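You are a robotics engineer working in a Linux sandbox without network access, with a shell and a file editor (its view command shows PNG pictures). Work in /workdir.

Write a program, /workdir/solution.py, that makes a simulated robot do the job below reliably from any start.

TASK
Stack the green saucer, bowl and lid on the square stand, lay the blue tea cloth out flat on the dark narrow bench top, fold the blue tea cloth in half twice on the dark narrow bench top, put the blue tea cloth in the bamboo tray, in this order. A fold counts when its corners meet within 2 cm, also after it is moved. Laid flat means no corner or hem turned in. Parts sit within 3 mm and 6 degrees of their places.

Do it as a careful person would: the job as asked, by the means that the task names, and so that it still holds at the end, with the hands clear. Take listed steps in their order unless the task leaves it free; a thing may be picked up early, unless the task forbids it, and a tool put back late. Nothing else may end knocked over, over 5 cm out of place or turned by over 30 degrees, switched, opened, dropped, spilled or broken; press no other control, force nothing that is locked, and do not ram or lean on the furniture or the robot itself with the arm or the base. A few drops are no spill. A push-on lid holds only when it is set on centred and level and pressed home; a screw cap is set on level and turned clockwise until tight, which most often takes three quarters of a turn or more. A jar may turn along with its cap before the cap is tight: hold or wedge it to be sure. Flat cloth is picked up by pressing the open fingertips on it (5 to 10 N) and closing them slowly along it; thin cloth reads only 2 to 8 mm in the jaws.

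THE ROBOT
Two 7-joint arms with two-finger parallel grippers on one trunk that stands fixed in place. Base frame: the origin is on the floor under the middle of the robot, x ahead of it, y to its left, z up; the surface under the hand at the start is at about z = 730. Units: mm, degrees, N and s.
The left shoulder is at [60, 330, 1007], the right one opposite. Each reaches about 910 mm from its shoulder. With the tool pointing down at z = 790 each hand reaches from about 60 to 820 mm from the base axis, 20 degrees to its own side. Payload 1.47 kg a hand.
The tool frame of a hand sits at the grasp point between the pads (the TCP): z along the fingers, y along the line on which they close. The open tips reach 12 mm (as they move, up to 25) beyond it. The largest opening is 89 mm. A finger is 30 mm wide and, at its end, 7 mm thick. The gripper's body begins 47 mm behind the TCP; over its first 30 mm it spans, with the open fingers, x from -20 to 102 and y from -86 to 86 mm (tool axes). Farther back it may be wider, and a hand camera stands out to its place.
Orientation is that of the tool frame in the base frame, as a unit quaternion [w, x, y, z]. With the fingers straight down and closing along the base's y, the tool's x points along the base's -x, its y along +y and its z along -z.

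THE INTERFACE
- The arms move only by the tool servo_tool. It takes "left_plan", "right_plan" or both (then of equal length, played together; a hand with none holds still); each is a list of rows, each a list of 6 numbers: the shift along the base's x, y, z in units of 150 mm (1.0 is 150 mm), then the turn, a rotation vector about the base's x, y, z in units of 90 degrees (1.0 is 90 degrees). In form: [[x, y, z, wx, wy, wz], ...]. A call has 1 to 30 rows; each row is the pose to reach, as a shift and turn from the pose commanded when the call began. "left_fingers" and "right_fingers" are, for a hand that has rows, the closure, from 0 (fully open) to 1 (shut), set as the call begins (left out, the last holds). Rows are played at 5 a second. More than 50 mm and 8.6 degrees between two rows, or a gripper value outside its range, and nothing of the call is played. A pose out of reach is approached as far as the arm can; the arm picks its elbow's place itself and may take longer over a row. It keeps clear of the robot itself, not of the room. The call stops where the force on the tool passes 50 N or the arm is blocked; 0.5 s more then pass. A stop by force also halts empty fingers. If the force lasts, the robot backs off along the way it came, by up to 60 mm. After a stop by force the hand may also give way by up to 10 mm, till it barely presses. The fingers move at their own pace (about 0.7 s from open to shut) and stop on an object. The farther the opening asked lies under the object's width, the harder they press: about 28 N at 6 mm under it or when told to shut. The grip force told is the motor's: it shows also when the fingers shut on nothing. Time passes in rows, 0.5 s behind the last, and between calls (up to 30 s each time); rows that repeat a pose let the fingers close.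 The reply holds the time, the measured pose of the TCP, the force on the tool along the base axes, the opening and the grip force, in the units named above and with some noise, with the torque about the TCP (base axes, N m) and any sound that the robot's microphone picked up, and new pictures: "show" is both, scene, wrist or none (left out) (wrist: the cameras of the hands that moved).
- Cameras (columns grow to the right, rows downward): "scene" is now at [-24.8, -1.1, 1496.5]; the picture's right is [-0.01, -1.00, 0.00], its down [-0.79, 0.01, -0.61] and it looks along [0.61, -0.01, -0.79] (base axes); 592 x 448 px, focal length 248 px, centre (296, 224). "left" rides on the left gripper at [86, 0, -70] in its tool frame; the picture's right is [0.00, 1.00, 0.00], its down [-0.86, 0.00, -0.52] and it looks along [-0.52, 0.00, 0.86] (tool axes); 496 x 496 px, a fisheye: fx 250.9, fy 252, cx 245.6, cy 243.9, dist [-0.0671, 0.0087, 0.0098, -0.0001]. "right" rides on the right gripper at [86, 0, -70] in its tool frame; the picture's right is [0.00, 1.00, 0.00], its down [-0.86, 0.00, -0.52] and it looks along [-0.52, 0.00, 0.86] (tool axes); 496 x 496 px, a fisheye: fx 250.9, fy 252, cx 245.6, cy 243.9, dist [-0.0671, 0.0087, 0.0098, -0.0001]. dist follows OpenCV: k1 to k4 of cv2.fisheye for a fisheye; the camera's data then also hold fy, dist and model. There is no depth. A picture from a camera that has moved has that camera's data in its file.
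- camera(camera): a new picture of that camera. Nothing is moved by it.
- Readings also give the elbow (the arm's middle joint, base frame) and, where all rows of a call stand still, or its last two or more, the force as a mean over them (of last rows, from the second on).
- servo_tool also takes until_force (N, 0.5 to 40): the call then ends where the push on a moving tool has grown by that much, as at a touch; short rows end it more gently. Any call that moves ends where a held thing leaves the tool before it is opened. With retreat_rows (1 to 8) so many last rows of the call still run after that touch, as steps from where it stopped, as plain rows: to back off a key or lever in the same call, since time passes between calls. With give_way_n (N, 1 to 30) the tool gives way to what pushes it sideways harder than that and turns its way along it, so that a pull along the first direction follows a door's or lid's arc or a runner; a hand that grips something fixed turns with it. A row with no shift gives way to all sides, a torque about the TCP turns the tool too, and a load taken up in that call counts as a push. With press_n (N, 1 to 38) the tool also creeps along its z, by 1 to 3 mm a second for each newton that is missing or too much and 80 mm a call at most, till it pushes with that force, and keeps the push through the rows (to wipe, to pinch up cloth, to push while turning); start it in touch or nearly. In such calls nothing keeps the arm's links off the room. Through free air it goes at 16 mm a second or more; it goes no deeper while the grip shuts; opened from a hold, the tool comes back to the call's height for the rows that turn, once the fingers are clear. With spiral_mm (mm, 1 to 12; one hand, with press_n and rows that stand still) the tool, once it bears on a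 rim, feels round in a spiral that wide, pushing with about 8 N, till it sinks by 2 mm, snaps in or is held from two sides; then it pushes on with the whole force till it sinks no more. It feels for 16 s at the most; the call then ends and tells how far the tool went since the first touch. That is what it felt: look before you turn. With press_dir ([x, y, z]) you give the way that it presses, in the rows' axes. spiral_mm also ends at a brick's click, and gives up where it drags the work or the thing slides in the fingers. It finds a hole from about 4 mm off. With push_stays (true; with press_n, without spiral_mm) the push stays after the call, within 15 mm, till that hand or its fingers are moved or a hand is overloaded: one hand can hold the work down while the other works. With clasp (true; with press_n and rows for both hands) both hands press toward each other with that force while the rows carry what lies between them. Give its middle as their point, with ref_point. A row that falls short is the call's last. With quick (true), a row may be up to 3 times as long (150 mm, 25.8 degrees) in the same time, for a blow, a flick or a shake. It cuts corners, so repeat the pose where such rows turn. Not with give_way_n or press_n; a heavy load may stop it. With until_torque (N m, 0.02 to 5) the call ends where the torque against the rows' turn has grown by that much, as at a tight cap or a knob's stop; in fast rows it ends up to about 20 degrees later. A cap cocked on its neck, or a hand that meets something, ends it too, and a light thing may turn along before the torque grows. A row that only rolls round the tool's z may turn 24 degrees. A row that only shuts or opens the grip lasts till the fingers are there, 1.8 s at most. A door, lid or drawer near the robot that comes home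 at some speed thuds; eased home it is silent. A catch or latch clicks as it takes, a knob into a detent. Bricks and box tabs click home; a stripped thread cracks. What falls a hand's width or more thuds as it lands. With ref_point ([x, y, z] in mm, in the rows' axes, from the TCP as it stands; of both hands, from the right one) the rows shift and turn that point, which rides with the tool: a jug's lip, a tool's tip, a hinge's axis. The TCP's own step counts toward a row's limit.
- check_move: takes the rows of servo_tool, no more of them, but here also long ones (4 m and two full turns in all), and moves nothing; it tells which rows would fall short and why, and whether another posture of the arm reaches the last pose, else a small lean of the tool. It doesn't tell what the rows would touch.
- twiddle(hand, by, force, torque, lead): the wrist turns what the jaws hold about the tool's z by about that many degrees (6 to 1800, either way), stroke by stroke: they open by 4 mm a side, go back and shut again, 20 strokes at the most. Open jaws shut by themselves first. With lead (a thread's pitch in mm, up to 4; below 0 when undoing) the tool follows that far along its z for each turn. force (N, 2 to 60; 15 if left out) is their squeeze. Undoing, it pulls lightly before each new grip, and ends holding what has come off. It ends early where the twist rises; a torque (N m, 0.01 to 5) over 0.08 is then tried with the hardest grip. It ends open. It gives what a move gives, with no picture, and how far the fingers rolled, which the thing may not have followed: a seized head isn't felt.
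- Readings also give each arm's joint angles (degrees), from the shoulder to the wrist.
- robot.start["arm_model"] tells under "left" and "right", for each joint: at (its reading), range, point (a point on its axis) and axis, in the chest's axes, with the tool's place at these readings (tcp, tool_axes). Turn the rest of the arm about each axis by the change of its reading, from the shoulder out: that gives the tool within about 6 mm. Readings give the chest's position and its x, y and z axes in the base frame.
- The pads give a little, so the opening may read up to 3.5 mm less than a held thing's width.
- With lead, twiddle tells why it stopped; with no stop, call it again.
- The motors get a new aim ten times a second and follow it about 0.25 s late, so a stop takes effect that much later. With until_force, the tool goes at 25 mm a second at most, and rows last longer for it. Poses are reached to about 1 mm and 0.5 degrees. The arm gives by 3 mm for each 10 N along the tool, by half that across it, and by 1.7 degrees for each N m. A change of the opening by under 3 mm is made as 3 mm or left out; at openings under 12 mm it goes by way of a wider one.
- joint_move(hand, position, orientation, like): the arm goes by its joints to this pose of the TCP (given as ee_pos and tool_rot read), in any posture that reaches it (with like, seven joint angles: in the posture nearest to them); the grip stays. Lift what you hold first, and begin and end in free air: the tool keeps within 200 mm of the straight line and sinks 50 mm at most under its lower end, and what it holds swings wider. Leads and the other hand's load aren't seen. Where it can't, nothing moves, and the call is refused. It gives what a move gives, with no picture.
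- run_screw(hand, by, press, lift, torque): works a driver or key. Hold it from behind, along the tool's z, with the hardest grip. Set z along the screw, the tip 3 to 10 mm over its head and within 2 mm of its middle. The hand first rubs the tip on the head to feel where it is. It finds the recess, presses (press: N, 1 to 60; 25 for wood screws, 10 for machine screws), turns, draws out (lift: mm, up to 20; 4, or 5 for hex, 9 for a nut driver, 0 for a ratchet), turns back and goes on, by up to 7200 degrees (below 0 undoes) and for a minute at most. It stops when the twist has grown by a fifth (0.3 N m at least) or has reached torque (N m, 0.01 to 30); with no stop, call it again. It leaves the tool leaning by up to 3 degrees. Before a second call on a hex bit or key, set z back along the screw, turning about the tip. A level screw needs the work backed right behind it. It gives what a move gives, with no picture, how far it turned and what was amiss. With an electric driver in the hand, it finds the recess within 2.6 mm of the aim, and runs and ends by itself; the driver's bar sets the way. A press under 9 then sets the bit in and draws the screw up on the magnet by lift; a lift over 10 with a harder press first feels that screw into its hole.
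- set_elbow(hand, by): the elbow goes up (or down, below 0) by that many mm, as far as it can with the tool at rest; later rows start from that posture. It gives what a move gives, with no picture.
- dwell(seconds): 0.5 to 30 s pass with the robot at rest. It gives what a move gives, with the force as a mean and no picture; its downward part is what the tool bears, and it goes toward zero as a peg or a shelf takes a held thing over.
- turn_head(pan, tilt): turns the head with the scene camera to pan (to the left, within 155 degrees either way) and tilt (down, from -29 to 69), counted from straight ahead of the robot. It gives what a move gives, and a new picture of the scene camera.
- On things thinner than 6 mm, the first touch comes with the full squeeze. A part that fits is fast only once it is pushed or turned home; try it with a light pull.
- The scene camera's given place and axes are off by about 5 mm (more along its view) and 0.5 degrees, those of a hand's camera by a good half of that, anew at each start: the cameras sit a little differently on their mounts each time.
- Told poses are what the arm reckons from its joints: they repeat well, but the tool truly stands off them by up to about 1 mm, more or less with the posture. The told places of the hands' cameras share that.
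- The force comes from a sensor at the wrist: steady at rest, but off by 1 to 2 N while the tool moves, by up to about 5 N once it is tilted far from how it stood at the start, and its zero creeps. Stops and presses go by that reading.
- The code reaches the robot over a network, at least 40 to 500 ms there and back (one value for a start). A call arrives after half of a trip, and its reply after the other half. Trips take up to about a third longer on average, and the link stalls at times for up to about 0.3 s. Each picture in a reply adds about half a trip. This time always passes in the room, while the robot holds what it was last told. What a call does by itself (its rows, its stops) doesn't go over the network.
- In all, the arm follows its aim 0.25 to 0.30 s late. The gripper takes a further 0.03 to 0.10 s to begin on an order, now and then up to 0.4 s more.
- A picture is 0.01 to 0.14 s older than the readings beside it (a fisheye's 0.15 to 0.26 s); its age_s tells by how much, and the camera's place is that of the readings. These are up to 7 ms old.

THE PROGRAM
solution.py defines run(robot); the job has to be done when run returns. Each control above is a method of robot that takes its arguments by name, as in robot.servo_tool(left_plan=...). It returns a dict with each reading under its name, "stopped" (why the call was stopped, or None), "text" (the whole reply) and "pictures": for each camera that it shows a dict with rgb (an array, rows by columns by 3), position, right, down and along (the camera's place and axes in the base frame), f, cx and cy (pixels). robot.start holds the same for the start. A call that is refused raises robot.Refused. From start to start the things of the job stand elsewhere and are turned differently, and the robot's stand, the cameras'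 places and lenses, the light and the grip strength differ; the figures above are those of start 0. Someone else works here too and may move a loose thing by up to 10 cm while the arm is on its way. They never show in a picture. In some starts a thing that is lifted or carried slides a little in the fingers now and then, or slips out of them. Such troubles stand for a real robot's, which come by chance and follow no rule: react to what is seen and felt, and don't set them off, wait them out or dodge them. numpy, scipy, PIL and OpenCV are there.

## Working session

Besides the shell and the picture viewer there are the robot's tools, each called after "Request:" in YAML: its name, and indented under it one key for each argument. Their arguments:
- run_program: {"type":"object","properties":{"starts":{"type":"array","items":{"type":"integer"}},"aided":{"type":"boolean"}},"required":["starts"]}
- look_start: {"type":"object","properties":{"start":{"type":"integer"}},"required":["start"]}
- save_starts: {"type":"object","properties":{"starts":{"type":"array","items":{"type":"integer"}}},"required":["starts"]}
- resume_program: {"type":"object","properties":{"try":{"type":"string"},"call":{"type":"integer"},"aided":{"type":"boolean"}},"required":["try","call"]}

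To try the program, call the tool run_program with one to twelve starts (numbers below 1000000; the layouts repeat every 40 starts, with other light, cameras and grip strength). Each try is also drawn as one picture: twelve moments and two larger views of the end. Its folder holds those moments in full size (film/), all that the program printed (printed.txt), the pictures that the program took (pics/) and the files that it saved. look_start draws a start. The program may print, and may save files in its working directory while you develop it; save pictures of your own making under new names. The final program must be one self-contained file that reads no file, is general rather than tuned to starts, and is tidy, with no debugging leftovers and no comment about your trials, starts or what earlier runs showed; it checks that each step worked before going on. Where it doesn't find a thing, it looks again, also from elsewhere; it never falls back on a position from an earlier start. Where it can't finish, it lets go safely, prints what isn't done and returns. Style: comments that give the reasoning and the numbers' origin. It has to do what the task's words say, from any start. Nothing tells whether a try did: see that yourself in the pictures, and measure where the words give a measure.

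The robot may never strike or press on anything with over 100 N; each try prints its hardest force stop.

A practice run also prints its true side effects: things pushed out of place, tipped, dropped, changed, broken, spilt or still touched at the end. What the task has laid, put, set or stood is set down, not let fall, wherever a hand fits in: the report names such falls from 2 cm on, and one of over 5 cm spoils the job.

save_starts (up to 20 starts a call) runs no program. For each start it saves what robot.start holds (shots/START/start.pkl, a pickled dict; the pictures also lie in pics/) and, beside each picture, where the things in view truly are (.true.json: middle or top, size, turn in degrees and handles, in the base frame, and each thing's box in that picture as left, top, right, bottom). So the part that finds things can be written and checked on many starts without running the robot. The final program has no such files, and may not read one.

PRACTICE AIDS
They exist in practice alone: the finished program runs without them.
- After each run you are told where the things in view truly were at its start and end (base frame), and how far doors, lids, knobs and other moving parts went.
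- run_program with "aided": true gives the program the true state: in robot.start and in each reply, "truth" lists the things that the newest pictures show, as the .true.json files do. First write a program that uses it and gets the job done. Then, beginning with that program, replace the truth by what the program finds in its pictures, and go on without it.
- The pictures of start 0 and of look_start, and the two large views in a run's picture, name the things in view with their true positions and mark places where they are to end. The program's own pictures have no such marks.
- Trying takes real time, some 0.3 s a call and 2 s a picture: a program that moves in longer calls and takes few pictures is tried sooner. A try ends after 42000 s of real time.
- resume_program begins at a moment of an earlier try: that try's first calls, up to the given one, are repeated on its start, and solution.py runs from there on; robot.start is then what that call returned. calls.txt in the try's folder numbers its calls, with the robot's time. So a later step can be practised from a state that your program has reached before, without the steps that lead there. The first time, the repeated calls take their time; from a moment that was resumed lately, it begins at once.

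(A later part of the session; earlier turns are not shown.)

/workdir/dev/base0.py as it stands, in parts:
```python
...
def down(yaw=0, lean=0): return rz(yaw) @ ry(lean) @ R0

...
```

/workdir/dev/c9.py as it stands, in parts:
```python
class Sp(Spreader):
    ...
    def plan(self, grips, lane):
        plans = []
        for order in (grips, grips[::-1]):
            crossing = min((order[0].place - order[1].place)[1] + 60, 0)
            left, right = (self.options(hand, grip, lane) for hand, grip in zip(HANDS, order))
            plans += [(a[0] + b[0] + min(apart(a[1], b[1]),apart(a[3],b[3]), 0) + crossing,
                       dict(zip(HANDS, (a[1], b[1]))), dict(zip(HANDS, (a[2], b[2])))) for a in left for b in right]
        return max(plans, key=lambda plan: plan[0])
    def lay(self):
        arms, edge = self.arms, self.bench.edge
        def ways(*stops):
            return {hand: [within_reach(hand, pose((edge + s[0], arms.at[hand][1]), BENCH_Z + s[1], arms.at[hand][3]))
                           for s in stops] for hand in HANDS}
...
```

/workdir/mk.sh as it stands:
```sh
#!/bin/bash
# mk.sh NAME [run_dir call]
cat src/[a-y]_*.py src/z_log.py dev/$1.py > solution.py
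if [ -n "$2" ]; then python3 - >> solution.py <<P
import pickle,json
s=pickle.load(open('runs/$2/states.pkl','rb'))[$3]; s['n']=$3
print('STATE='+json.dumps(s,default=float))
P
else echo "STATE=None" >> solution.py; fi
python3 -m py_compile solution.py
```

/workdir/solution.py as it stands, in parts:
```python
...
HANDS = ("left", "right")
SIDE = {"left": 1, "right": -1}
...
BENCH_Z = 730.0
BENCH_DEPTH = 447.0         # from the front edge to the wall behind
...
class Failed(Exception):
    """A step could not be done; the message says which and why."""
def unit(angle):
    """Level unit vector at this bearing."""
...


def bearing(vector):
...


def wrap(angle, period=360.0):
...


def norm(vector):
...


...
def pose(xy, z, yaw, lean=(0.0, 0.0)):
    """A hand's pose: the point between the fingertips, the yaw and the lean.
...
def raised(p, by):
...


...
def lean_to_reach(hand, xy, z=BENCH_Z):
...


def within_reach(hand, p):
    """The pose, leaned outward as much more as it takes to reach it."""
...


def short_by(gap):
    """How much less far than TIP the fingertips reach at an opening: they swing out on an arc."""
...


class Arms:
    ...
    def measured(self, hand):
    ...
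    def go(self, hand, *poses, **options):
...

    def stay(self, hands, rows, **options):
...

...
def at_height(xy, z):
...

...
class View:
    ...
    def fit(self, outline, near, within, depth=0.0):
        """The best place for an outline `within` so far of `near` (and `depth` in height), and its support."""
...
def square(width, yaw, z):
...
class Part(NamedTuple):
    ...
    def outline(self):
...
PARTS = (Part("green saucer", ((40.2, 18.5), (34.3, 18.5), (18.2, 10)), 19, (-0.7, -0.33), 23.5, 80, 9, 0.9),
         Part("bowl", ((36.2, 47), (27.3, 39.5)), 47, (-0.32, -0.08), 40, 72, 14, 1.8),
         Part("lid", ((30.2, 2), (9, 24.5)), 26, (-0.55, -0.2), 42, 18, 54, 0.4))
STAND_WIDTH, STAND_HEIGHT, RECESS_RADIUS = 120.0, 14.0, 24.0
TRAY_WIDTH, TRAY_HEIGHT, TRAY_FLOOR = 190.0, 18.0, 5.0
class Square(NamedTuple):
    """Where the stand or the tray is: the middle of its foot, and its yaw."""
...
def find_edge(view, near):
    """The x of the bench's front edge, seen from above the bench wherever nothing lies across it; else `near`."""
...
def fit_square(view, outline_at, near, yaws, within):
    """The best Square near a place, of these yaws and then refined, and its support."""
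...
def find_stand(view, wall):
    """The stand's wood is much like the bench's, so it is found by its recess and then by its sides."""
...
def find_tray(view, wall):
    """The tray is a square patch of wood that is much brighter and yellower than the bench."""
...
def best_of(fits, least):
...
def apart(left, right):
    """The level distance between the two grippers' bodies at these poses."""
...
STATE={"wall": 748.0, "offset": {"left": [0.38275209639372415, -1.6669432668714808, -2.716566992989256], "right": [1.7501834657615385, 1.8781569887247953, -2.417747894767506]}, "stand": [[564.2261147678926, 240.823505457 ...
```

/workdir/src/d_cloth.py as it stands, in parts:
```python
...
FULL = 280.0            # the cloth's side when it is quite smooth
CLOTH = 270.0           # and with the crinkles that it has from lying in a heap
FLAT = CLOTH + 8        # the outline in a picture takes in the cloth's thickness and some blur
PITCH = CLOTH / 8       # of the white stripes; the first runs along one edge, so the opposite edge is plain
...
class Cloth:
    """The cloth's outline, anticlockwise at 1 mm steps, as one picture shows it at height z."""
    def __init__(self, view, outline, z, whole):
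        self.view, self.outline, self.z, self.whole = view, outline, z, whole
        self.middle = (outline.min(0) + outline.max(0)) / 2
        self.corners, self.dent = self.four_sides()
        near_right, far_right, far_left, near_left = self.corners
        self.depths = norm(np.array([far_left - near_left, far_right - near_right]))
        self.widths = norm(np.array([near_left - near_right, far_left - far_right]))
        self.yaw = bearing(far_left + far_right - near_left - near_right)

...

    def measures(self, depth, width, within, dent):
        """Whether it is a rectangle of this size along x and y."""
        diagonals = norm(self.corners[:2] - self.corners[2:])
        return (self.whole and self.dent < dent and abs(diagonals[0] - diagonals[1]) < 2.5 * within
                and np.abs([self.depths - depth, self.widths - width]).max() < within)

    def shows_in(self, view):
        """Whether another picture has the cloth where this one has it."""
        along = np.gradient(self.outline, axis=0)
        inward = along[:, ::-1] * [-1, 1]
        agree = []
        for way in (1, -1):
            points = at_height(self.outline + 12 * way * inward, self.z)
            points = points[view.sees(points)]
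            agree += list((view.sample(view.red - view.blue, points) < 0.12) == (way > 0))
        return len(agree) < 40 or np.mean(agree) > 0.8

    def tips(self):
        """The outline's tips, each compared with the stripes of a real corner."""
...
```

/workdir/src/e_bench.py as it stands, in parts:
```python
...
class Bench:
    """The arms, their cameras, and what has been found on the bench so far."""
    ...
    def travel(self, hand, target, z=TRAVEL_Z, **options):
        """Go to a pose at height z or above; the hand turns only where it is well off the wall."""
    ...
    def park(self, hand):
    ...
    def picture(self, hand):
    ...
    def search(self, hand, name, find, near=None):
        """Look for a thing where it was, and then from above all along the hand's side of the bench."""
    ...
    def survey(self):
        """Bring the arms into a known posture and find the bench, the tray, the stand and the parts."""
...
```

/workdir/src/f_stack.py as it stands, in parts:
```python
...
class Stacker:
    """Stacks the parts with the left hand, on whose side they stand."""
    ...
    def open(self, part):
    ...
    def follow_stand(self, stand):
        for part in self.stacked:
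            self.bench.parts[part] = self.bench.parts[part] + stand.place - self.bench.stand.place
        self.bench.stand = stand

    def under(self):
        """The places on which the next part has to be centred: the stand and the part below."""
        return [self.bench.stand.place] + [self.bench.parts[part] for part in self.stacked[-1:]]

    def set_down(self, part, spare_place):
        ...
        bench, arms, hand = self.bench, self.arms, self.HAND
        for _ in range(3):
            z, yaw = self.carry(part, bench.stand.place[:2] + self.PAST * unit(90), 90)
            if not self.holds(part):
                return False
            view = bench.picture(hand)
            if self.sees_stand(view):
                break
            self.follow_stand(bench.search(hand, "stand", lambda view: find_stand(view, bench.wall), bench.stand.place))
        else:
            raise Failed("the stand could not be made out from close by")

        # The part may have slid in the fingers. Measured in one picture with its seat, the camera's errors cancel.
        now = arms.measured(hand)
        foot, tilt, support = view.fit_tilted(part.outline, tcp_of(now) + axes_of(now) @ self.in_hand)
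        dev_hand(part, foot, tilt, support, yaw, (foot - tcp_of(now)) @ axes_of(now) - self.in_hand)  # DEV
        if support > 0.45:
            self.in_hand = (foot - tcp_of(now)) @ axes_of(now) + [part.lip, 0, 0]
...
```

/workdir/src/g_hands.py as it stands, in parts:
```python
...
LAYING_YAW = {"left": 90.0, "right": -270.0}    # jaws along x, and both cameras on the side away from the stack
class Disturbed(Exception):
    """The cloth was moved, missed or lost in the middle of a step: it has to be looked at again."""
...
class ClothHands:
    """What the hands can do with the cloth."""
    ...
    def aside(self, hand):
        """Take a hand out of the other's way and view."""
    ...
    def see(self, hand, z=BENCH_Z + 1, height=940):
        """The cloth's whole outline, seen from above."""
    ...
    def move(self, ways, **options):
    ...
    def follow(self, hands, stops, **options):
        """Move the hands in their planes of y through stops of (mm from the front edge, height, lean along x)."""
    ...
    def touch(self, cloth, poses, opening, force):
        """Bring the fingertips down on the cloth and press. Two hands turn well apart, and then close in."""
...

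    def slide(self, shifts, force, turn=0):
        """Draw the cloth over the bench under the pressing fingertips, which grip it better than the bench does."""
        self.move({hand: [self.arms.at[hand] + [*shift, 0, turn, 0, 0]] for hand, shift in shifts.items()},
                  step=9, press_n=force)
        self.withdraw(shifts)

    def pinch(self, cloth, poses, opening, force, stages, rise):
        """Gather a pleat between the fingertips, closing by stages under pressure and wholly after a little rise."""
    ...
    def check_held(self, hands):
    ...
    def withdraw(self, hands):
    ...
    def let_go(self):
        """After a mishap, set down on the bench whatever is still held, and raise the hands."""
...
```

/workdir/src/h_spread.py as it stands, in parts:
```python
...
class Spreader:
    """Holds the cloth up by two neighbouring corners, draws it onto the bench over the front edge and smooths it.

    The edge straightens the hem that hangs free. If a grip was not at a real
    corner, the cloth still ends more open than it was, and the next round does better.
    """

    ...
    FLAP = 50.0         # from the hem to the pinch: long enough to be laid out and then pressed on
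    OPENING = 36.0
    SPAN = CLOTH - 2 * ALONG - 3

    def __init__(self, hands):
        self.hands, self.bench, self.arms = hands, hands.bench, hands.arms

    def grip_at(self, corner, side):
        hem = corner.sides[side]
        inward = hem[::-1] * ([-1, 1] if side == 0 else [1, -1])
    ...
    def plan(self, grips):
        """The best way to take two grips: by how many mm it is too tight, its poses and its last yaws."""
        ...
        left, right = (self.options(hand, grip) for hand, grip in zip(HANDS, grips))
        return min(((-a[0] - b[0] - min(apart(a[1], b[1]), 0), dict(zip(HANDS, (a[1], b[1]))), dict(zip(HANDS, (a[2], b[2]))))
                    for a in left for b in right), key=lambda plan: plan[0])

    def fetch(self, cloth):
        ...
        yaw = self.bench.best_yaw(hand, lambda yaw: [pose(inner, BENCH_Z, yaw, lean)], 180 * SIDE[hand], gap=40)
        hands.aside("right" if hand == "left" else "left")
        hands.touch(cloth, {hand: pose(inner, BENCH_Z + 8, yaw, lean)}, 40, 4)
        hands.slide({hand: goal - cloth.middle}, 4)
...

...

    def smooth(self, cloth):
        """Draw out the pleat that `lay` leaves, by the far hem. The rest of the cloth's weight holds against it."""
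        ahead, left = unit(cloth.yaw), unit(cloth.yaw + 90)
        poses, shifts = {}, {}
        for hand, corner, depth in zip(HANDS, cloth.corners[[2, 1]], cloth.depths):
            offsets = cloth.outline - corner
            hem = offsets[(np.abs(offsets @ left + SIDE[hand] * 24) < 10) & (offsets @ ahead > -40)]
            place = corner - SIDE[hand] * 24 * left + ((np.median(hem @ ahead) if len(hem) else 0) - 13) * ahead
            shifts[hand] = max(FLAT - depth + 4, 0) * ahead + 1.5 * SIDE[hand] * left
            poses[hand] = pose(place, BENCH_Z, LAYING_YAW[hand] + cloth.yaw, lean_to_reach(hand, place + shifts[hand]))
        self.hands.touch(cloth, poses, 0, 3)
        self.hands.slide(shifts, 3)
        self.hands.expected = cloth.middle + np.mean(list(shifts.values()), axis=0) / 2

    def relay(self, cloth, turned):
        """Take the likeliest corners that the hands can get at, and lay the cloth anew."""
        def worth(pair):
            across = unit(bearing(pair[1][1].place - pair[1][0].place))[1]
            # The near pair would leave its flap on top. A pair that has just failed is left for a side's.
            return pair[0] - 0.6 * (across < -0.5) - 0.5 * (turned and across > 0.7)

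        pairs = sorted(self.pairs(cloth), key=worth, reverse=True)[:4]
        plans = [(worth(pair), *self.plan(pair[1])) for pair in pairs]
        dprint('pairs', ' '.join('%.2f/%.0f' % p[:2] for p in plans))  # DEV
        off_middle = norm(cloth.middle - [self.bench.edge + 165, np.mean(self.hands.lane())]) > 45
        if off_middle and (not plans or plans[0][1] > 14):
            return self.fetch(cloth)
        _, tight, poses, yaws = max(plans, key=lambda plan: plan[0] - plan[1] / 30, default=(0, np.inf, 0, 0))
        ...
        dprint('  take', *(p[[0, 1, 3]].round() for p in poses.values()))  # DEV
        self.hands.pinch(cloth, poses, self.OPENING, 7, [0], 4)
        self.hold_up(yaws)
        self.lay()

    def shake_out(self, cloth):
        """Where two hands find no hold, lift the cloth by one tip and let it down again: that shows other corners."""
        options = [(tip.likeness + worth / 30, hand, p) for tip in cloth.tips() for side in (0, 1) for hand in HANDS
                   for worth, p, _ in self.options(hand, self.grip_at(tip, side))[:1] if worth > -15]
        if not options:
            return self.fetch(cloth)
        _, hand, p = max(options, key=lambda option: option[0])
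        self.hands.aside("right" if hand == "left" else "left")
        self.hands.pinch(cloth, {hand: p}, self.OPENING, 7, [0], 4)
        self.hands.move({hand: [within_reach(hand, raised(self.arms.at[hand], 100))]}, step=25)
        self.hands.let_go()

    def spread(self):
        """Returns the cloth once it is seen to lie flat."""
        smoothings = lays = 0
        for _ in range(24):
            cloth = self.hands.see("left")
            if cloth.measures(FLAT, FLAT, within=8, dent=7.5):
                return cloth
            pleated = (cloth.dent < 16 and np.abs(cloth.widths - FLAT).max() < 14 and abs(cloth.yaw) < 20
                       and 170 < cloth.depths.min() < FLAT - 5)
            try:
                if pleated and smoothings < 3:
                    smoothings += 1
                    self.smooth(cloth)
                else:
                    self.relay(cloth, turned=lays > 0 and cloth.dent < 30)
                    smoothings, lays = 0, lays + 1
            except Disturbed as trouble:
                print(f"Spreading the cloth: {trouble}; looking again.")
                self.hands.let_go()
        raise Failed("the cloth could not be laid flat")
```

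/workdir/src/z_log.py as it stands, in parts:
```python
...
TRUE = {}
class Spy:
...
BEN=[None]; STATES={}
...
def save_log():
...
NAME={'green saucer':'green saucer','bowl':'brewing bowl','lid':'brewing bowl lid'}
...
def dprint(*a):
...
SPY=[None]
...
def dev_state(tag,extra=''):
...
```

```bash
cd /workdir; python3 - <<'P'
# ---- stacker: locate + push
s=open('src/f_stack.py').read()
s=s.replace('''            self.follow_stand(bench.search(hand, "stand", lambda view: find_stand(view, bench.wall), bench.stand.place))
''','''            self.locate_stand()
''')
s=s.replace('''    def under(self):''','''    def locate_stand(self):
        """Find the stand anew. Once its recess is covered, the topmost part leads to it."""
        bench = self.bench

        def find(view):
            if not self.stacked:
                return find_stand(view, bench.wall)
            top = self.stacked[-1]
            place, support = view.fit(top.outline, bench.stand.place + [0, 0, top.seat], 115)
            sides = fit_square(view, lambda yaw: square(STAND_WIDTH, yaw, STAND_HEIGHT), place, np.arange(0, 90, 2.0), 3)
            return best_of([sides], 0.25) if support > 0.5 else None

        self.follow_stand(bench.search(self.HAND, "stand", find, bench.stand.place))

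    def under(self):''')
s+='''
    def push_heading(self, wanted):
        """The way square to the stand's side that is best to push on, and the nearest way to `wanted` that it can go.

        It doesn't turn as long as the push through its middle passes between the two fingertips.
        """
        square_on = wanted + wrap(self.bench.stand.yaw - wanted, 90)
        return square_on, square_on + np.clip(wanted - square_on, -25, 25)

    def push_stand(self, goal):
        """Slide the stand with its stack to a place. Returns whether it got there."""
        bench, arms, hand, gap = self.bench, self.arms, self.HAND, 85
        for _ in range(3):
            way = goal - bench.stand.place[:2]
            if norm(way) < 15:
                break
            yaw, heading = self.push_heading(bearing(way) % 360)
            touching = bench.stand.place[:2] - (STAND_WIDTH / 2 + 15) * unit(yaw)     # 15: half a finger's width
            ends = touching - 8 * unit(yaw), touching, touching + (way @ unit(heading)) * unit(heading)
            lean = max((lean_to_reach(hand, xy) for xy in ends), key=norm)
            start, *stops = (pose(xy, BENCH_Z + 5 - short_by(gap), yaw, lean) for xy in ends)
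            if not (bench.travel(hand, raised(start, 30), gap=gap) or arms.go(hand, start, step=5, until_force=5)):
                arms.go(hand, *stops, step=5, until_force=15)
            bench.stand = Square(at_height(arms.at[hand][:2] + bench.stand.place[:2] - touching, BENCH_Z), yaw)
            back = arms.at[hand] - [*(10 * unit(yaw)), 0, 0, 0, 0]
            arms.go(hand, back, within_reach(hand, raised(back, 130)), step=20)
            self.locate_stand()
            dprint('   pushed', (bench.stand.place[:2] - goal).round(), round(bench.stand.yaw % 90))  # DEV
        return norm(goal - bench.stand.place[:2]) < 25

    def make_room(self, by):
        """Move the stand away from the tray; if it can't go straight, rather toward the bench's middle."""
        place = self.bench.stand.place[:2]
        heading = self.push_heading(90 + 10 * np.sign(place[0] - self.bench.edge - BENCH_DEPTH / 2))[1]
        self.push_stand(place + by * unit(heading) / unit(heading)[1])
'''
s=s.replace('''        for part in self.stacked:
            self.bench.parts[part] = self.bench.parts[part] + stand.place - self.bench.stand.place
''','''        for part in self.stacked:
            self.bench.parts[part] = self.bench.parts[part] + stand.place - self.bench.stand.place
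''')
s=s.replace("bench.stand = Square(at_height(arms.at[hand][:2] + bench.stand.place[:2] - touching, BENCH_Z), yaw)","self.follow_stand(Square(bench.stand.place + [*(arms.at[hand][:2] - touching), 0], yaw))")
open('src/f_stack.py','w').write(s)

# ---- spreader
s=open('src/h_spread.py').read()
s=s.replace('''        self.hands, self.bench, self.arms = hands, hands.bench, hands.arms
''','''        self.hands, self.bench, self.arms = hands, hands.bench, hands.arms
        self.tried = []     # where the cloth has been pinched; if a place comes up again, that try led nowhere
''')
s=s.replace('''        return min(((-a[0] - b[0] - min(apart(a[1], b[1]), 0), dict(zip(HANDS, (a[1], b[1]))), dict(zip(HANDS, (a[2], b[2]))))
                    for a in left for b in right), key=lambda plan: plan[0])
''','''        plans = []
        for both in ((a, b) for a in left for b in right):
            worths, poses, yaws = (dict(zip(HANDS, column)) for column in zip(*both))
            # The robot blocks its arms at some 40 mm from each other.
            crowded = max(45 - apart(poses, dict.fromkeys(HANDS, self.OPENING)), 0)
            plans.append((2 * crowded - sum(worths.values()), poses, yaws))
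        return min(plans, key=lambda plan: plan[0])

    def stale(self, grip):
        return sum(norm(grip.place - place) < 10 for place in self.tried)
''')
a=s.index("    def smooth("); b=s.index("    def relay")
s=s[:a]+'''    def smooth(self, cloth):
        """Draw out the pleat that `lay` leaves, by the far hem. The rest of the cloth's weight holds against it."""
        ahead, left = unit(cloth.yaw), unit(cloth.yaw + 90)
        inward = max(self.bench.edge + self.MARGIN + 5 - cloth.corners[:, 0].min(), 0)
        poses, shifts = {}, {}
        for hand, corner, depth in zip(HANDS, cloth.corners[[2, 1]], cloth.depths):
            offsets = cloth.outline - corner
            hem = offsets[(np.abs(offsets @ left + SIDE[hand] * 24) < 10) & (offsets @ ahead > -40)]
            place = corner - SIDE[hand] * 24 * left + ((np.median(hem @ ahead) if len(hem) else 0) - 13) * ahead
            shifts[hand] = (max(FLAT - depth + 4, 0) + inward) * ahead + 1.5 * SIDE[hand] * left
            poses[hand] = pose(place, BENCH_Z, LAYING_YAW[hand] + cloth.yaw, lean_to_reach(hand, place + shifts[hand]))
        self.hands.touch(cloth, poses, 0, 3)
        self.hands.slide(shifts, 3)
        self.hands.expected = cloth.middle + np.mean(list(shifts.values()), axis=0) / 2

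    def square_up(self, cloth):
        """Stretch the shorter diagonal: a cloth that lies skewed doesn't fold corner on corner."""
        first = np.argmin(cloth.diagonals)
        ends = dict(zip(HANDS, sorted(cloth.corners[[first, first + 2]], key=lambda corner: -corner[1])))
        along = unit(bearing(ends["left"] - ends["right"]))
        places = {hand: end - SIDE[hand] * 35 * along for hand, end in ends.items()}
        pull = np.ptp(cloth.diagonals) / 2 + 3      # it springs back by about 3 mm at each end
        self.hands.touch(cloth, {hand: pose(xy, BENCH_Z, LAYING_YAW[hand], lean_to_reach(hand, ends[hand]))
                                 for hand, xy in places.items()}, 0, 4)
        self.hands.slide({hand: SIDE[hand] * pull * along for hand in HANDS}, 4, step=1.5)

'''+s[b:]
s=s.replace('''    OPENING = 36.0
''','''    OPENING = 36.0
    MARGIN = 12.0       # from the bench's front edge to the flat cloth
''')
s=s.replace('''            return pair[0] - 0.6 * (across < -0.5) - 0.5 * (turned and across > 0.7)
''','''            return pair[0] - 0.6 * (across < -0.5) - 0.5 * (turned and across > 0.7) - 0.3 * min(map(self.stale, pair[1]))
''')
s=s.replace('''        self.hands.pinch(cloth, poses, self.OPENING, 7, [0], 4)
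        self.hold_up''','''        self.tried += [p[:2] for p in poses.values()]
        self.hands.pinch(cloth, poses, self.OPENING, 7, [0], 4)
        self.hold_up''')
s=s.replace('''        options = [(tip.likeness + worth / 30, hand, p) for tip in cloth.tips() for side in (0, 1) for hand in HANDS
                   for worth, p, _ in self.options(hand, self.grip_at(tip, side))[:1] if worth > -15]
''','''        grips = [(tip.likeness, self.grip_at(tip, side)) for tip in cloth.tips() for side in (0, 1)]
        options = [(likeness + worth / 30 - 0.3 * self.stale(grip), hand, p) for likeness, grip in grips for hand in HANDS
                   for worth, p, _ in self.options(hand, grip)[:1] if worth > -15]
''')
s=s.replace('''        _, hand, p = max(options, key=lambda option: option[0])
''','''        _, hand, p = max(options, key=lambda option: option[0])
        self.tried.append(p[:2])
        dprint('  shake', hand, p[[0, 1, 3]].round())  # DEV
''')
s=s.replace('''        hands.aside("right" if hand == "left" else "left")
        hands.touch(cloth, {hand: pose(inner''','''        dprint('  fetch', (goal - cloth.middle).round())  # DEV
        hands.aside("right" if hand == "left" else "left")
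        hands.touch(cloth, {hand: pose(inner''')
a=s.index("    def spread(")
s=s[:a]+'''    def spread(self):
        """Returns the cloth once it is seen to lie flat and square."""
        smoothings = squarings = lays = 0
        for _ in range(24):
            cloth = self.hands.see("left")
            flat = cloth.is_flat() and cloth.corners[:, 0].min() > self.bench.edge + self.MARGIN
            if flat and (np.ptp(cloth.diagonals) < 4.5 or squarings == 3):
                return cloth
            pleated = (cloth.dent < 16 and np.abs(cloth.widths - FLAT).max() < 14 and abs(cloth.yaw) < 20
                       and 170 < cloth.depths.min() and (cloth.depths.min() < FLAT - 5 or cloth.is_flat()))
            try:
                if flat:
                    squarings += 1
                    self.square_up(cloth)
                elif pleated and smoothings < 3:
                    smoothings += 1
                    self.smooth(cloth)
                else:
                    self.relay(cloth, turned=lays > 0 and cloth.dent < 30)
                    smoothings, squarings, lays = 0, 0, lays + 1
            except Disturbed as trouble:
                print(f"Spreading the cloth: {trouble}; looking again.")
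                dprint('  !!', trouble)  # DEV
                self.hands.let_go()
        raise Failed("the cloth could not be laid flat")
'''
open('src/h_spread.py','w').write(s)

s=open('src/d_cloth.py').read()
s=s.replace('''        self.yaw = bearing''','''        self.diagonals = norm(self.corners[:2] - self.corners[2:])
        self.yaw = bearing''')
a=s.index("    def measures("); b=s.index("    def shows_in")
s=s[:a]+'''    def measures(self, depth, width, within, dent):
        """Whether it is a rectangle of this size along x and y."""
        return (self.whole and self.dent < dent and np.ptp(self.diagonals) < 2.5 * within
                and np.abs([self.depths - depth, self.widths - width]).max() < within)

    def is_flat(self):
        return self.measures(FLAT, FLAT, within=8, dent=7.5)

    def is_halved(self):
        """Whether it is a neat strip, along y or along x. What overhangs the front edge is not in the outline."""
        return (self.measures(HALF + 3, FULL + 1, within=9, dent=9)
                or self.measures(FULL - 16, HALF + 3, within=25, dent=9) and np.abs(self.widths - HALF - 3).max() < 9)

    def is_quartered(self):
        """Whether it is a neat packet. A layer that is out by 2 cm makes it at least 1 cm longer."""
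        return self.measures(HALF + 4, HALF + 4, within=9, dent=10)

'''+s[b:]
s=s.replace("FLAT = CLOTH + 8 ","HALF = FULL / 2\nFLAT = CLOTH + 8 ")
open('src/d_cloth.py','w').write(s)

s=open('src/g_hands.py').read()
s=s.replace("def slide(self, shifts, force, turn=0):","def slide(self, shifts, force, turn=0, step=9):").replace("step=9, press_n=force)","step=step, press_n=force)")
open('src/g_hands.py','w').write(s)
P
cat > src/i_fold.py <<'P'


# ---------------------------------------------------------------- folding and putting away

def pad_pose(xy, z, gap, toward, lean, yaw):
    """The pose that has the edge of the lower pad at a place and height, the fingers leaning toward a bearing."""
    reach, rise = gap / 2 * unit(lean) + short_by(gap) * unit(lean - 90)
    return pose(xy + reach * unit(toward), BENCH_Z + z + rise, toward + yaw, lean * unit(toward))


class Folder:
    """Folds the flat cloth twice and puts it in the tray.

    A pinched pleat shifts two layers against each other, so once the cloth is
    doubled, it is only slid whole or taken by its faces.
    """

    HAND = "right"      # for what one hand does: the tray is on its side
    OVERHANG = 14.0     # enough for a pad to get under; at 25 mm the end droops

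    def __init__(self, hands):
        self.hands, self.bench, self.arms = hands, hands.bench, hands.arms
        self.fold_side = 180.0  # the bearing toward which the last fold faces

    def persist(self, cloth, z, act, can_act, done):
        """Act on the cloth and look at it again, till it is seen to be done."""
        for _ in range(9):
            try:
                act(cloth)
            except Disturbed as trouble:
                print(f"Folding the cloth: {trouble}; looking again.")
                dprint('  !!', trouble)  # DEV
                self.hands.let_go()
            cloth = self.hands.see(self.HAND, BENCH_Z + z)
            if done(cloth):
                return cloth
            if not can_act(cloth):
                break
        raise Spoilt

    def first_fold(self, flat):
        return self.persist(flat, 2, self.halve, Cloth.is_flat, Cloth.is_halved)

    def second_fold(self, strip):
        return self.persist(strip, 3, self.quarter, Cloth.is_halved, Cloth.is_quartered)

    def store(self, packet):
        return self.persist(packet, 6, self.bring_to_tray, Cloth.is_quartered, self.in_tray)

    def halve(self, cloth):
        """Lift the cloth by the middles of two sides, so that its own weight brings the halves together."""
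        hands = self.hands
        near_right, far_right, far_left, near_left = cloth.corners
        ends = {"left": (near_left + far_left) / 2, "right": (near_right + far_right) / 2}
        across = bearing(ends["left"] - ends["right"])
        poses = {hand: within_reach(hand, pose(end - SIDE[hand] * 20 * unit(across), BENCH_Z, LAYING_YAW[hand] + across - 90))
                 for hand, end in ends.items()}
        span, lane = norm((poses["left"] - poses["right"])[:2]), np.mean(hands.lane())
        hands.pinch(cloth, poses, 36, 7, [0], 4)
        hands.move({hand: [raised(self.arms.at[hand], 100),
                           within_reach(hand, pose((cloth.middle[0] - 30, lane + SIDE[hand] * (span / 2 - 1)),
                                                   BENCH_Z + HALF + 30, LAYING_YAW[hand]))] for hand in HANDS}, step=20, hold=1)
        dev_state('up')  # DEV
        hands.check_held(HANDS)
        # Draw the hanging halves over the front edge, and let go with the fingers trailing so that the fold lies down.
        hands.follow(HANDS, [(-10, 165, 0)], step=20, hold=2)
        hands.follow(HANDS, [(-10, 87, 0), (50, 53, 0), (110, 30, -17), (172, 13, -35)], step=20, hold=1)
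        dev_state('drawn')  # DEV
        self.arms.stay(HANDS, 3, gap=27)
        hands.follow(HANDS, [(200, 48, -35), (170, 130, 0)], step=30)
        hands.expected = np.array([self.bench.edge + 115, lane])

    def turn(self, cloth, middle, by, to, yaw):
        """Turn a folded cloth under two pressing fingertips to a multiple of 90 degrees, and bring its middle to a place."""
        lean = max((lean_to_reach(self.HAND, xy) for xy in (middle, to)), key=norm)
        self.hands.touch(cloth, {self.HAND: pose(middle, BENCH_Z + 4, yaw + cloth.yaw, lean)}, 70, 5)
        # The cloth lags behind the fingers by about a twentieth.
        self.fold_side += by
        self.hands.slide({self.HAND: to - middle}, 5, turn=1.05 * (by - cloth.yaw))
        self.hands.expected = np.asarray(to)

    def quarter(self, strip):
        """Lay the strip along x with its near end a little over the front edge; once it lies so, fold it."""
        x = find_edge(strip.view, self.bench.edge) - self.OVERHANG + HALF
        middle = strip.corners[1:3].mean(0) - HALF * unit(strip.yaw)
        dprint('   over %.1f yaw %.1f' % (x - middle[0] + self.OVERHANG, strip.yaw))  # DEV
        right, left = self.hands.lane()
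        if strip.widths.mean() > strip.depths.mean():
            self.turn(strip, strip.corners.mean(0), -90, (x, (right + left) / 2 - 10), -180)
        elif abs(middle[0] - x) > 3 or abs(strip.yaw) > 3.5:
            self.turn(strip, middle, 0, (x, np.clip(middle[1], right + 90, left - 120)), -270)
        else:
            self.fold_over(strip)

    def fold_over(self, strip):
        """Take the overhanging end by its faces, and carry it over to the other end."""
        hand, hands, arms = self.HAND, self.hands, self.arms
        far, ahead = strip.corners[1:3].mean(0), strip.yaw
        near = far - FULL * unit(ahead)

        def at(along, z, gap, lean):
            return within_reach(hand, pad_pose(near + along * unit(ahead), z, gap, ahead, lean, -90))

        # With this opening and lean, one pad is below the bench's top while the other is still above it.
        gap, lean, below = 70, 28, -22
        if self.bench.travel(hand, at(-10, 60, gap, lean), z=820, gap=gap):
            raise Disturbed("the hand did not get to the front edge")
        if not strip.shows_in(self.bench.picture(hand)):
            raise Disturbed("the cloth was moved")
        hands.move({hand: [at(-10, 15, gap, lean), at(-8, below, gap, lean), at(2, below, gap, lean)]}, step=12, hold=1)
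        arms.go(hand, at(12, below, gap, lean), step=4, until_force=3)
        under = (arms.measured(hand)[:2] - at(0, 0, gap, lean)[:2]) @ unit(ahead) - 1
        depth = under / unit(lean)[1]   # the end sticks to the pad where it first meets it
        hands.move({hand: [at(under, below, gap, lean), at(under, 2, gap, lean), at(depth - 4, 3, gap, lean)]}, step=8, hold=1)
        # The jaws are quicker than the arm: closed in one go, the lower pad would push the end over.
        for gap in np.arange(gap - 14, 10, -14):
            hands.move({hand: [at(depth - 4, 3, gap, lean)]}, gap=gap, hold=1)
        arms.stay([hand], 3, gap=0)
        dev_state('shut%.0f' % under)  # DEV
        hands.check_held([hand])
        radius = HALF - depth - 4
        arc = [at(HALF - radius * unit(angle)[0], radius * unit(angle)[1], 0, 30 - angle / 4) for angle in range(30, 170, 20)]
        # The inner layer has the shorter way round the fold and ends 10 mm farther: stop short by half of that.
        hands.move({hand: arc + [at(FULL - depth - 5, 12, 0, -10)]}, step=13, hold=1)
        dev_state('over')  # DEV
        arms.stay([hand], 3, gap=40)
        hands.withdraw([hand])
        hands.expected, self.fold_side = far - HALF / 2 * unit(ahead), 180.0

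    def out_of_tray(self, packet):
        """How far the packet reaches beyond the tray's inside, whose rim is 5 mm thick."""
        tray = self.bench.tray
        return np.abs((packet.outline - tray.place[:2]) @ unit(tray.yaw + np.array([0, 90]))).max() - TRAY_WIDTH / 2 + 5

    def in_tray(self, packet):
        self.bench.locate_tray()
        dprint('   out of tray %.0f' % self.out_of_tray(packet))  # DEV
        return packet.is_quartered() and self.out_of_tray(packet) < 1

    def bring_to_tray(self, packet):
        """Turn the packet till its fold faces the tray from a hand's width off; once it lies so, trail it in."""
        tray, middle = self.bench.tray, packet.corners.mean(0)
        goal = np.array([tray.place[0], self.hands.lane()[0] + HALF / 2 + 70])
        by = wrap(270 - self.fold_side)
        if middle[1] < self.hands.lane()[0]:
            self.turn(packet, middle, 0, tray.place[:2], -270)
        elif by or abs(packet.yaw) > 10 or np.abs(middle - goal).max() > 22:
            self.turn(packet, middle, by, goal, -180 - by)
        else:
            self.trail_in(packet)

    def trail_in(self, packet):
        """Take the last fold by its two faces and trail the packet over the tray's rim."""
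        hand, hands, arms, tray = self.HAND, self.hands, self.arms, self.bench.tray.place
        near_right, far_right = packet.corners[:2]
        fold, back = (near_right + far_right) / 2, bearing(far_right - near_right) + 90

        def at(xy, z, gap, back=90, lean=35):
            return within_reach(hand, pad_pose(np.asarray(xy), z, gap, back, lean, -270))

        def beside(by, z, gap=40):
            return at(fold + by * unit(back), z, gap, back)

        if self.bench.travel(hand, beside(-12, 60), z=820, gap=40):
            raise Disturbed("the hand did not get to the fold")
        if not packet.shows_in(self.bench.picture(hand)):
            raise Disturbed("the cloth was moved")
        hands.move({hand: [beside(-12, 10)]}, step=20, hold=1)
        arms.go(hand, beside(-12, -2), step=3, until_force=2)
        floor = arms.measured(hand)[2] - beside(0, 0)[2] + 1
        # The rounded fold rides up the pad.
        hands.move({hand: [beside(-12, floor), beside(16, floor), beside(24, floor + 8)]}, step=6, hold=1)
        hands.move({hand: [beside(24, floor + 8, 0)]}, step=10, gap=0, hold=3)
        dev_state('shut')  # DEV
        hands.check_held([hand])
        rim, end = hands.lane()[0], tray[:2] - [0, 63]
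        stops = [(rim + 45, 38), (rim - 30, 38), (rim - 100, 26), (end[1], 16)]
        hands.move({hand: [at((tray[0], y), z, 0) for y, z in stops]}, step=12, hold=1)
        dev_state('in')  # DEV
        hands.move({hand: [at(end, 16, 24)]}, gap=24, hold=2)
        hands.move({hand: [at(end - [0, 25], 40, 24), at(end, 130, 24, lean=0)]}, step=15)
        hands.expected = tray[:2]
P
cat > src/j_job.py <<'P'


# ---------------------------------------------------------------- the job

class Job:
    """The steps in their order, and which of them are still to do."""

    STEPS = ("stack the tea set", "lay the cloth flat", "fold the cloth twice", "put the cloth in the tray")
    LANE = 298.0    # the cloth's side, and what it may lie off the middle or askew

    def __init__(self, robot):
        self.bench = Bench(robot)
        self.stacker, self.hands = Stacker(self.bench), ClothHands(self.bench)
        self.left_to_do = list(self.STEPS)
        self.stand_was = None   # where the stand has to be put back

    def stack(self):
        self.bench.survey()
        for part in PARTS:
            self.stacker.stack(part)
        self.left_to_do = list(self.STEPS[1:])

    def make_room(self):
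        missing = self.LANE - np.ptp(self.hands.lane())
        if missing > 0:
            if self.stand_was is None:
                self.stand_was = self.bench.stand.place[:2]
            self.hands.aside("right")
            self.stacker.make_room(missing + 20)

    def do_cloth(self):
        for _ in range(3):
            self.left_to_do = list(self.STEPS[1:])
            self.make_room()
            folder = Folder(self.hands)
            try:
                flat = Spreader(self.hands).spread()
                self.left_to_do.pop(0)
                packet = folder.second_fold(folder.first_fold(flat))
                self.left_to_do.pop(0)
                self.bench.locate_tray()
                folder.store(packet)
                self.left_to_do.pop(0)
                return
            except Spoilt:
                print("The folds are not neat; laying the cloth flat again.")
                dprint('  !! SPOILT')  # DEV
        raise Failed("the cloth's folds did not come out neat")

    def clear_up(self):
        """Put the stand back if it was in the way, and take the hands off the bench."""
        self.bench.park("right")
        if self.stand_was is not None:
            self.stacker.locate_stand()
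            if not self.stacker.push_stand(self.stand_was):
                self.left_to_do.append("put the stand back")
        self.bench.park("left")


def run(robot):
    job = Job(robot)
    try:
        job.stack()
        job.do_cloth()
        job.clear_up()
    except (Failed, robot.Refused) as trouble:
        print(f"Stopping: {trouble}.")
        job.hands.let_go()
    print("Not done: " + "; ".join(job.left_to_do) + "." if job.left_to_do else "The job is done.")
P
python3 - <<'P'
s=open('src/e_bench.py').read()
s+='''
    def locate_tray(self):
        self.tray = self.search("right", "tray", lambda view: find_tray(view, self.wall), self.tray.place)
'''
open('src/e_bench.py','w').write(s)
P
cat > dev/full.py <<'P'
_run=run
def run(robot):
    t0=_time.time()
    robot=Spy(robot); SPY[0]=robot
    J0=Job.stack
    def stack(self):
        B=BEN[0]=self.bench
        if STATE:
            robot.n=STATE['n']; B.wall=STATE['wall']; B.offset={h:np.array(v) for h,v in STATE['offset'].items()}
            B.stand,B.tray=(Square(np.array(STATE[k][0]),STATE[k][1]) for k in('stand','tray')); B.arms.at={h:np.array(v) for h,v in STATE['at'].items()}
            B.parts={p:B.stand.place+[0,0,p.seat] for p in PARTS}; self.stacker.stacked=list(PARTS)
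        else: J0(self)
        dprint('STACKED #%d edge %.0f lane %.0f %.0f'%(robot.n,B.edge,*self.hands.lane()), dev_stack())
    Job.stack=stack
    try: _run(robot)
    finally:
        dev_state('END',dev_stack()+' real %.0f'%(_time.time()-t0)); save_log()
P
cat >> src/z_log.py <<'P'
def dev_stack():
    try: return 'stack '+' '.join('%.1f/%s'%(norm(np.subtract(TRUE[n]['centre'],TRUE['square brewing stand']['centre'])[:2]),TRUE[n]['tilt']) for n in NAME.values())
    except KeyError: return ''
P
./mk.sh full; python3 -m pyflakes solution.py 2>/dev/null | head
```

```text
(no output)
```

Request:
run_program:
  starts: [0,1]
  aided: true

```text
start 0: the program ran to its end; ended at 467 s after 233 calls; force stops 0; side effects: none; picture: runs/059_start0/film.png
truly, at the start (base frame, mm): square brewing stand middle [685.0, 291.0, 737.0], turned -162.0 degrees; green saucer middle [679.0, 449.0, 739.0], turned 128.0 degrees; brewing bowl middle [478.0, 407.0, 753.0], turned 20.0 degrees; brewing bowl lid middle [516.0, 250.0, 743.0], turned 66.0 degrees; blue tea cloth middle [691.0, 57.0, 746.0], its own corners [[672.0, 9.0, 731.0], [674.0, 114.0, 731.0], [755.0, 147.0, 731.0], [699.0, -77.0, 731.0]], 33% lying open; dark narrow bench top top [624.0, -265.0, 730.0], turned -90.0 degrees; cloth tray top [600.0, -255.0, 735.0], turned -90.0 degrees; bamboo tray middle [600.0, -255.0, 739.0], turned -90.0 degrees
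truly, at the end (base frame, mm): square brewing stand middle [685.0, 291.0, 737.0], turned -162.0 degrees; green saucer middle [685.0, 291.0, 748.0], turned 128.0 degrees; brewing bowl middle [685.0, 292.0, 767.0], turned 20.0 degrees; brewing bowl lid middle [684.0, 293.0, 797.0], turned 66.0 degrees; blue tea cloth middle [601.0, -259.0, 738.0], its own corners [[539.0, -186.0, 736.0], [536.0, -202.0, 737.0], [535.0, -192.0, 736.0], [534.0, -201.0, 737.0]], 26% lying open; dark narrow bench top top [624.0, -265.0, 730.0], turned -90.0 degrees; cloth tray top [600.0, -255.0, 735.0], turned -90.0 degrees; upper lantern storey middle [510.0, -455.0, 750.0], turned -90.0 degrees; lantern floor middle [510.0, -555.0, 745.0], turned -90.0 degrees; bamboo tray middle [600.0, -255.0, 739.0], turned -90.0 degrees; large lantern roof middle [635.0, -500.0, 753.0], turned -90.0 degrees; small pink petal middle [388.0, 697.0, 769.0], turned 0.0 degrees; lotus bud middle [527.0, 713.0, 796.0], turned -90.0 degrees; frog finial middle [500.0, -670.0, 746.0], turned -90.0 degrees
The job is done.

start 1: the program ran to its end; ended at 1799 s after 739 calls; force stops 0; side effects: none; picture: runs/059_start1/film.png
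truly, at the start (base frame, mm): square brewing stand middle [482.0, 231.0, 737.0], turned -56.0 degrees; green saucer middle [543.0, 388.0, 739.0], turned 115.0 degrees; brewing bowl middle [338.0, 314.0, 753.0], turned 161.0 degrees; brewing bowl lid middle [320.0, 195.0, 743.0], turned -113.0 degrees; blue tea cloth middle [406.0, 15.0, 746.0], its own corners [[394.0, -30.0, 731.0], [380.0, 67.0, 732.0], [483.0, 100.0, 731.0], [424.0, -120.0, 731.0]], 35% lying open; dark narrow bench top top [424.0, -265.0, 730.0], turned -90.0 degrees; cloth tray top [400.0, -255.0, 735.0], turned -90.0 degrees; bamboo tray middle [400.0, -255.0, 739.0], turned -90.0 degrees
truly, at the end (base frame, mm): square brewing stand middle [482.0, 231.0, 737.0], turned -56.0 degrees; green saucer middle [481.0, 231.0, 748.0], turned 160.0 degrees; brewing bowl middle [481.0, 232.0, 767.0], turned 167.0 degrees; brewing bowl lid middle [481.0, 232.0, 797.0], turned -113.0 degrees; blue tea cloth middle [504.0, -18.0, 735.0], its own corners [[547.0, -161.0, 731.0], [571.0, 94.0, 732.0], [403.0, 134.0, 732.0], [383.0, -139.0, 743.0]], 68% lying open; dark narrow bench top top [424.0, -265.0, 730.0], turned -90.0 degrees; cloth tray top [400.0, -255.0, 735.0], turned -90.0 degrees; bamboo tray middle [400.0, -255.0, 739.0], turned -90.0 degrees; finished pagoda lantern middle [578.0, -530.0, 869.0], turned -90.0 degrees; large lantern roof middle [435.0, -500.0, 753.0], turned -90.0 degrees
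Folding the cloth: out of reach; looking again.
Folding the cloth: out of reach; looking again.
Folding the cloth: out of reach; looking again.
Folding the cloth: out of reach; looking again.
Folding the cloth: out of reach; looking again.
Folding the cloth: out of reach; looking again.
Folding the cloth: out of reach; looking again.
Folding the cloth: out of reach; looking again.
The folds are not neat; laying the cloth flat again.
Spreading the cloth: the cloth was moved; looking again.
Spreading the cloth: the arms would meet; looking again.
Spreading the cloth: the cloth was moved; looking again.
Stopping: the cloth could not be laid flat.
Not done: lay the cloth flat; fold the cloth twice; put the cloth in the tray.
```

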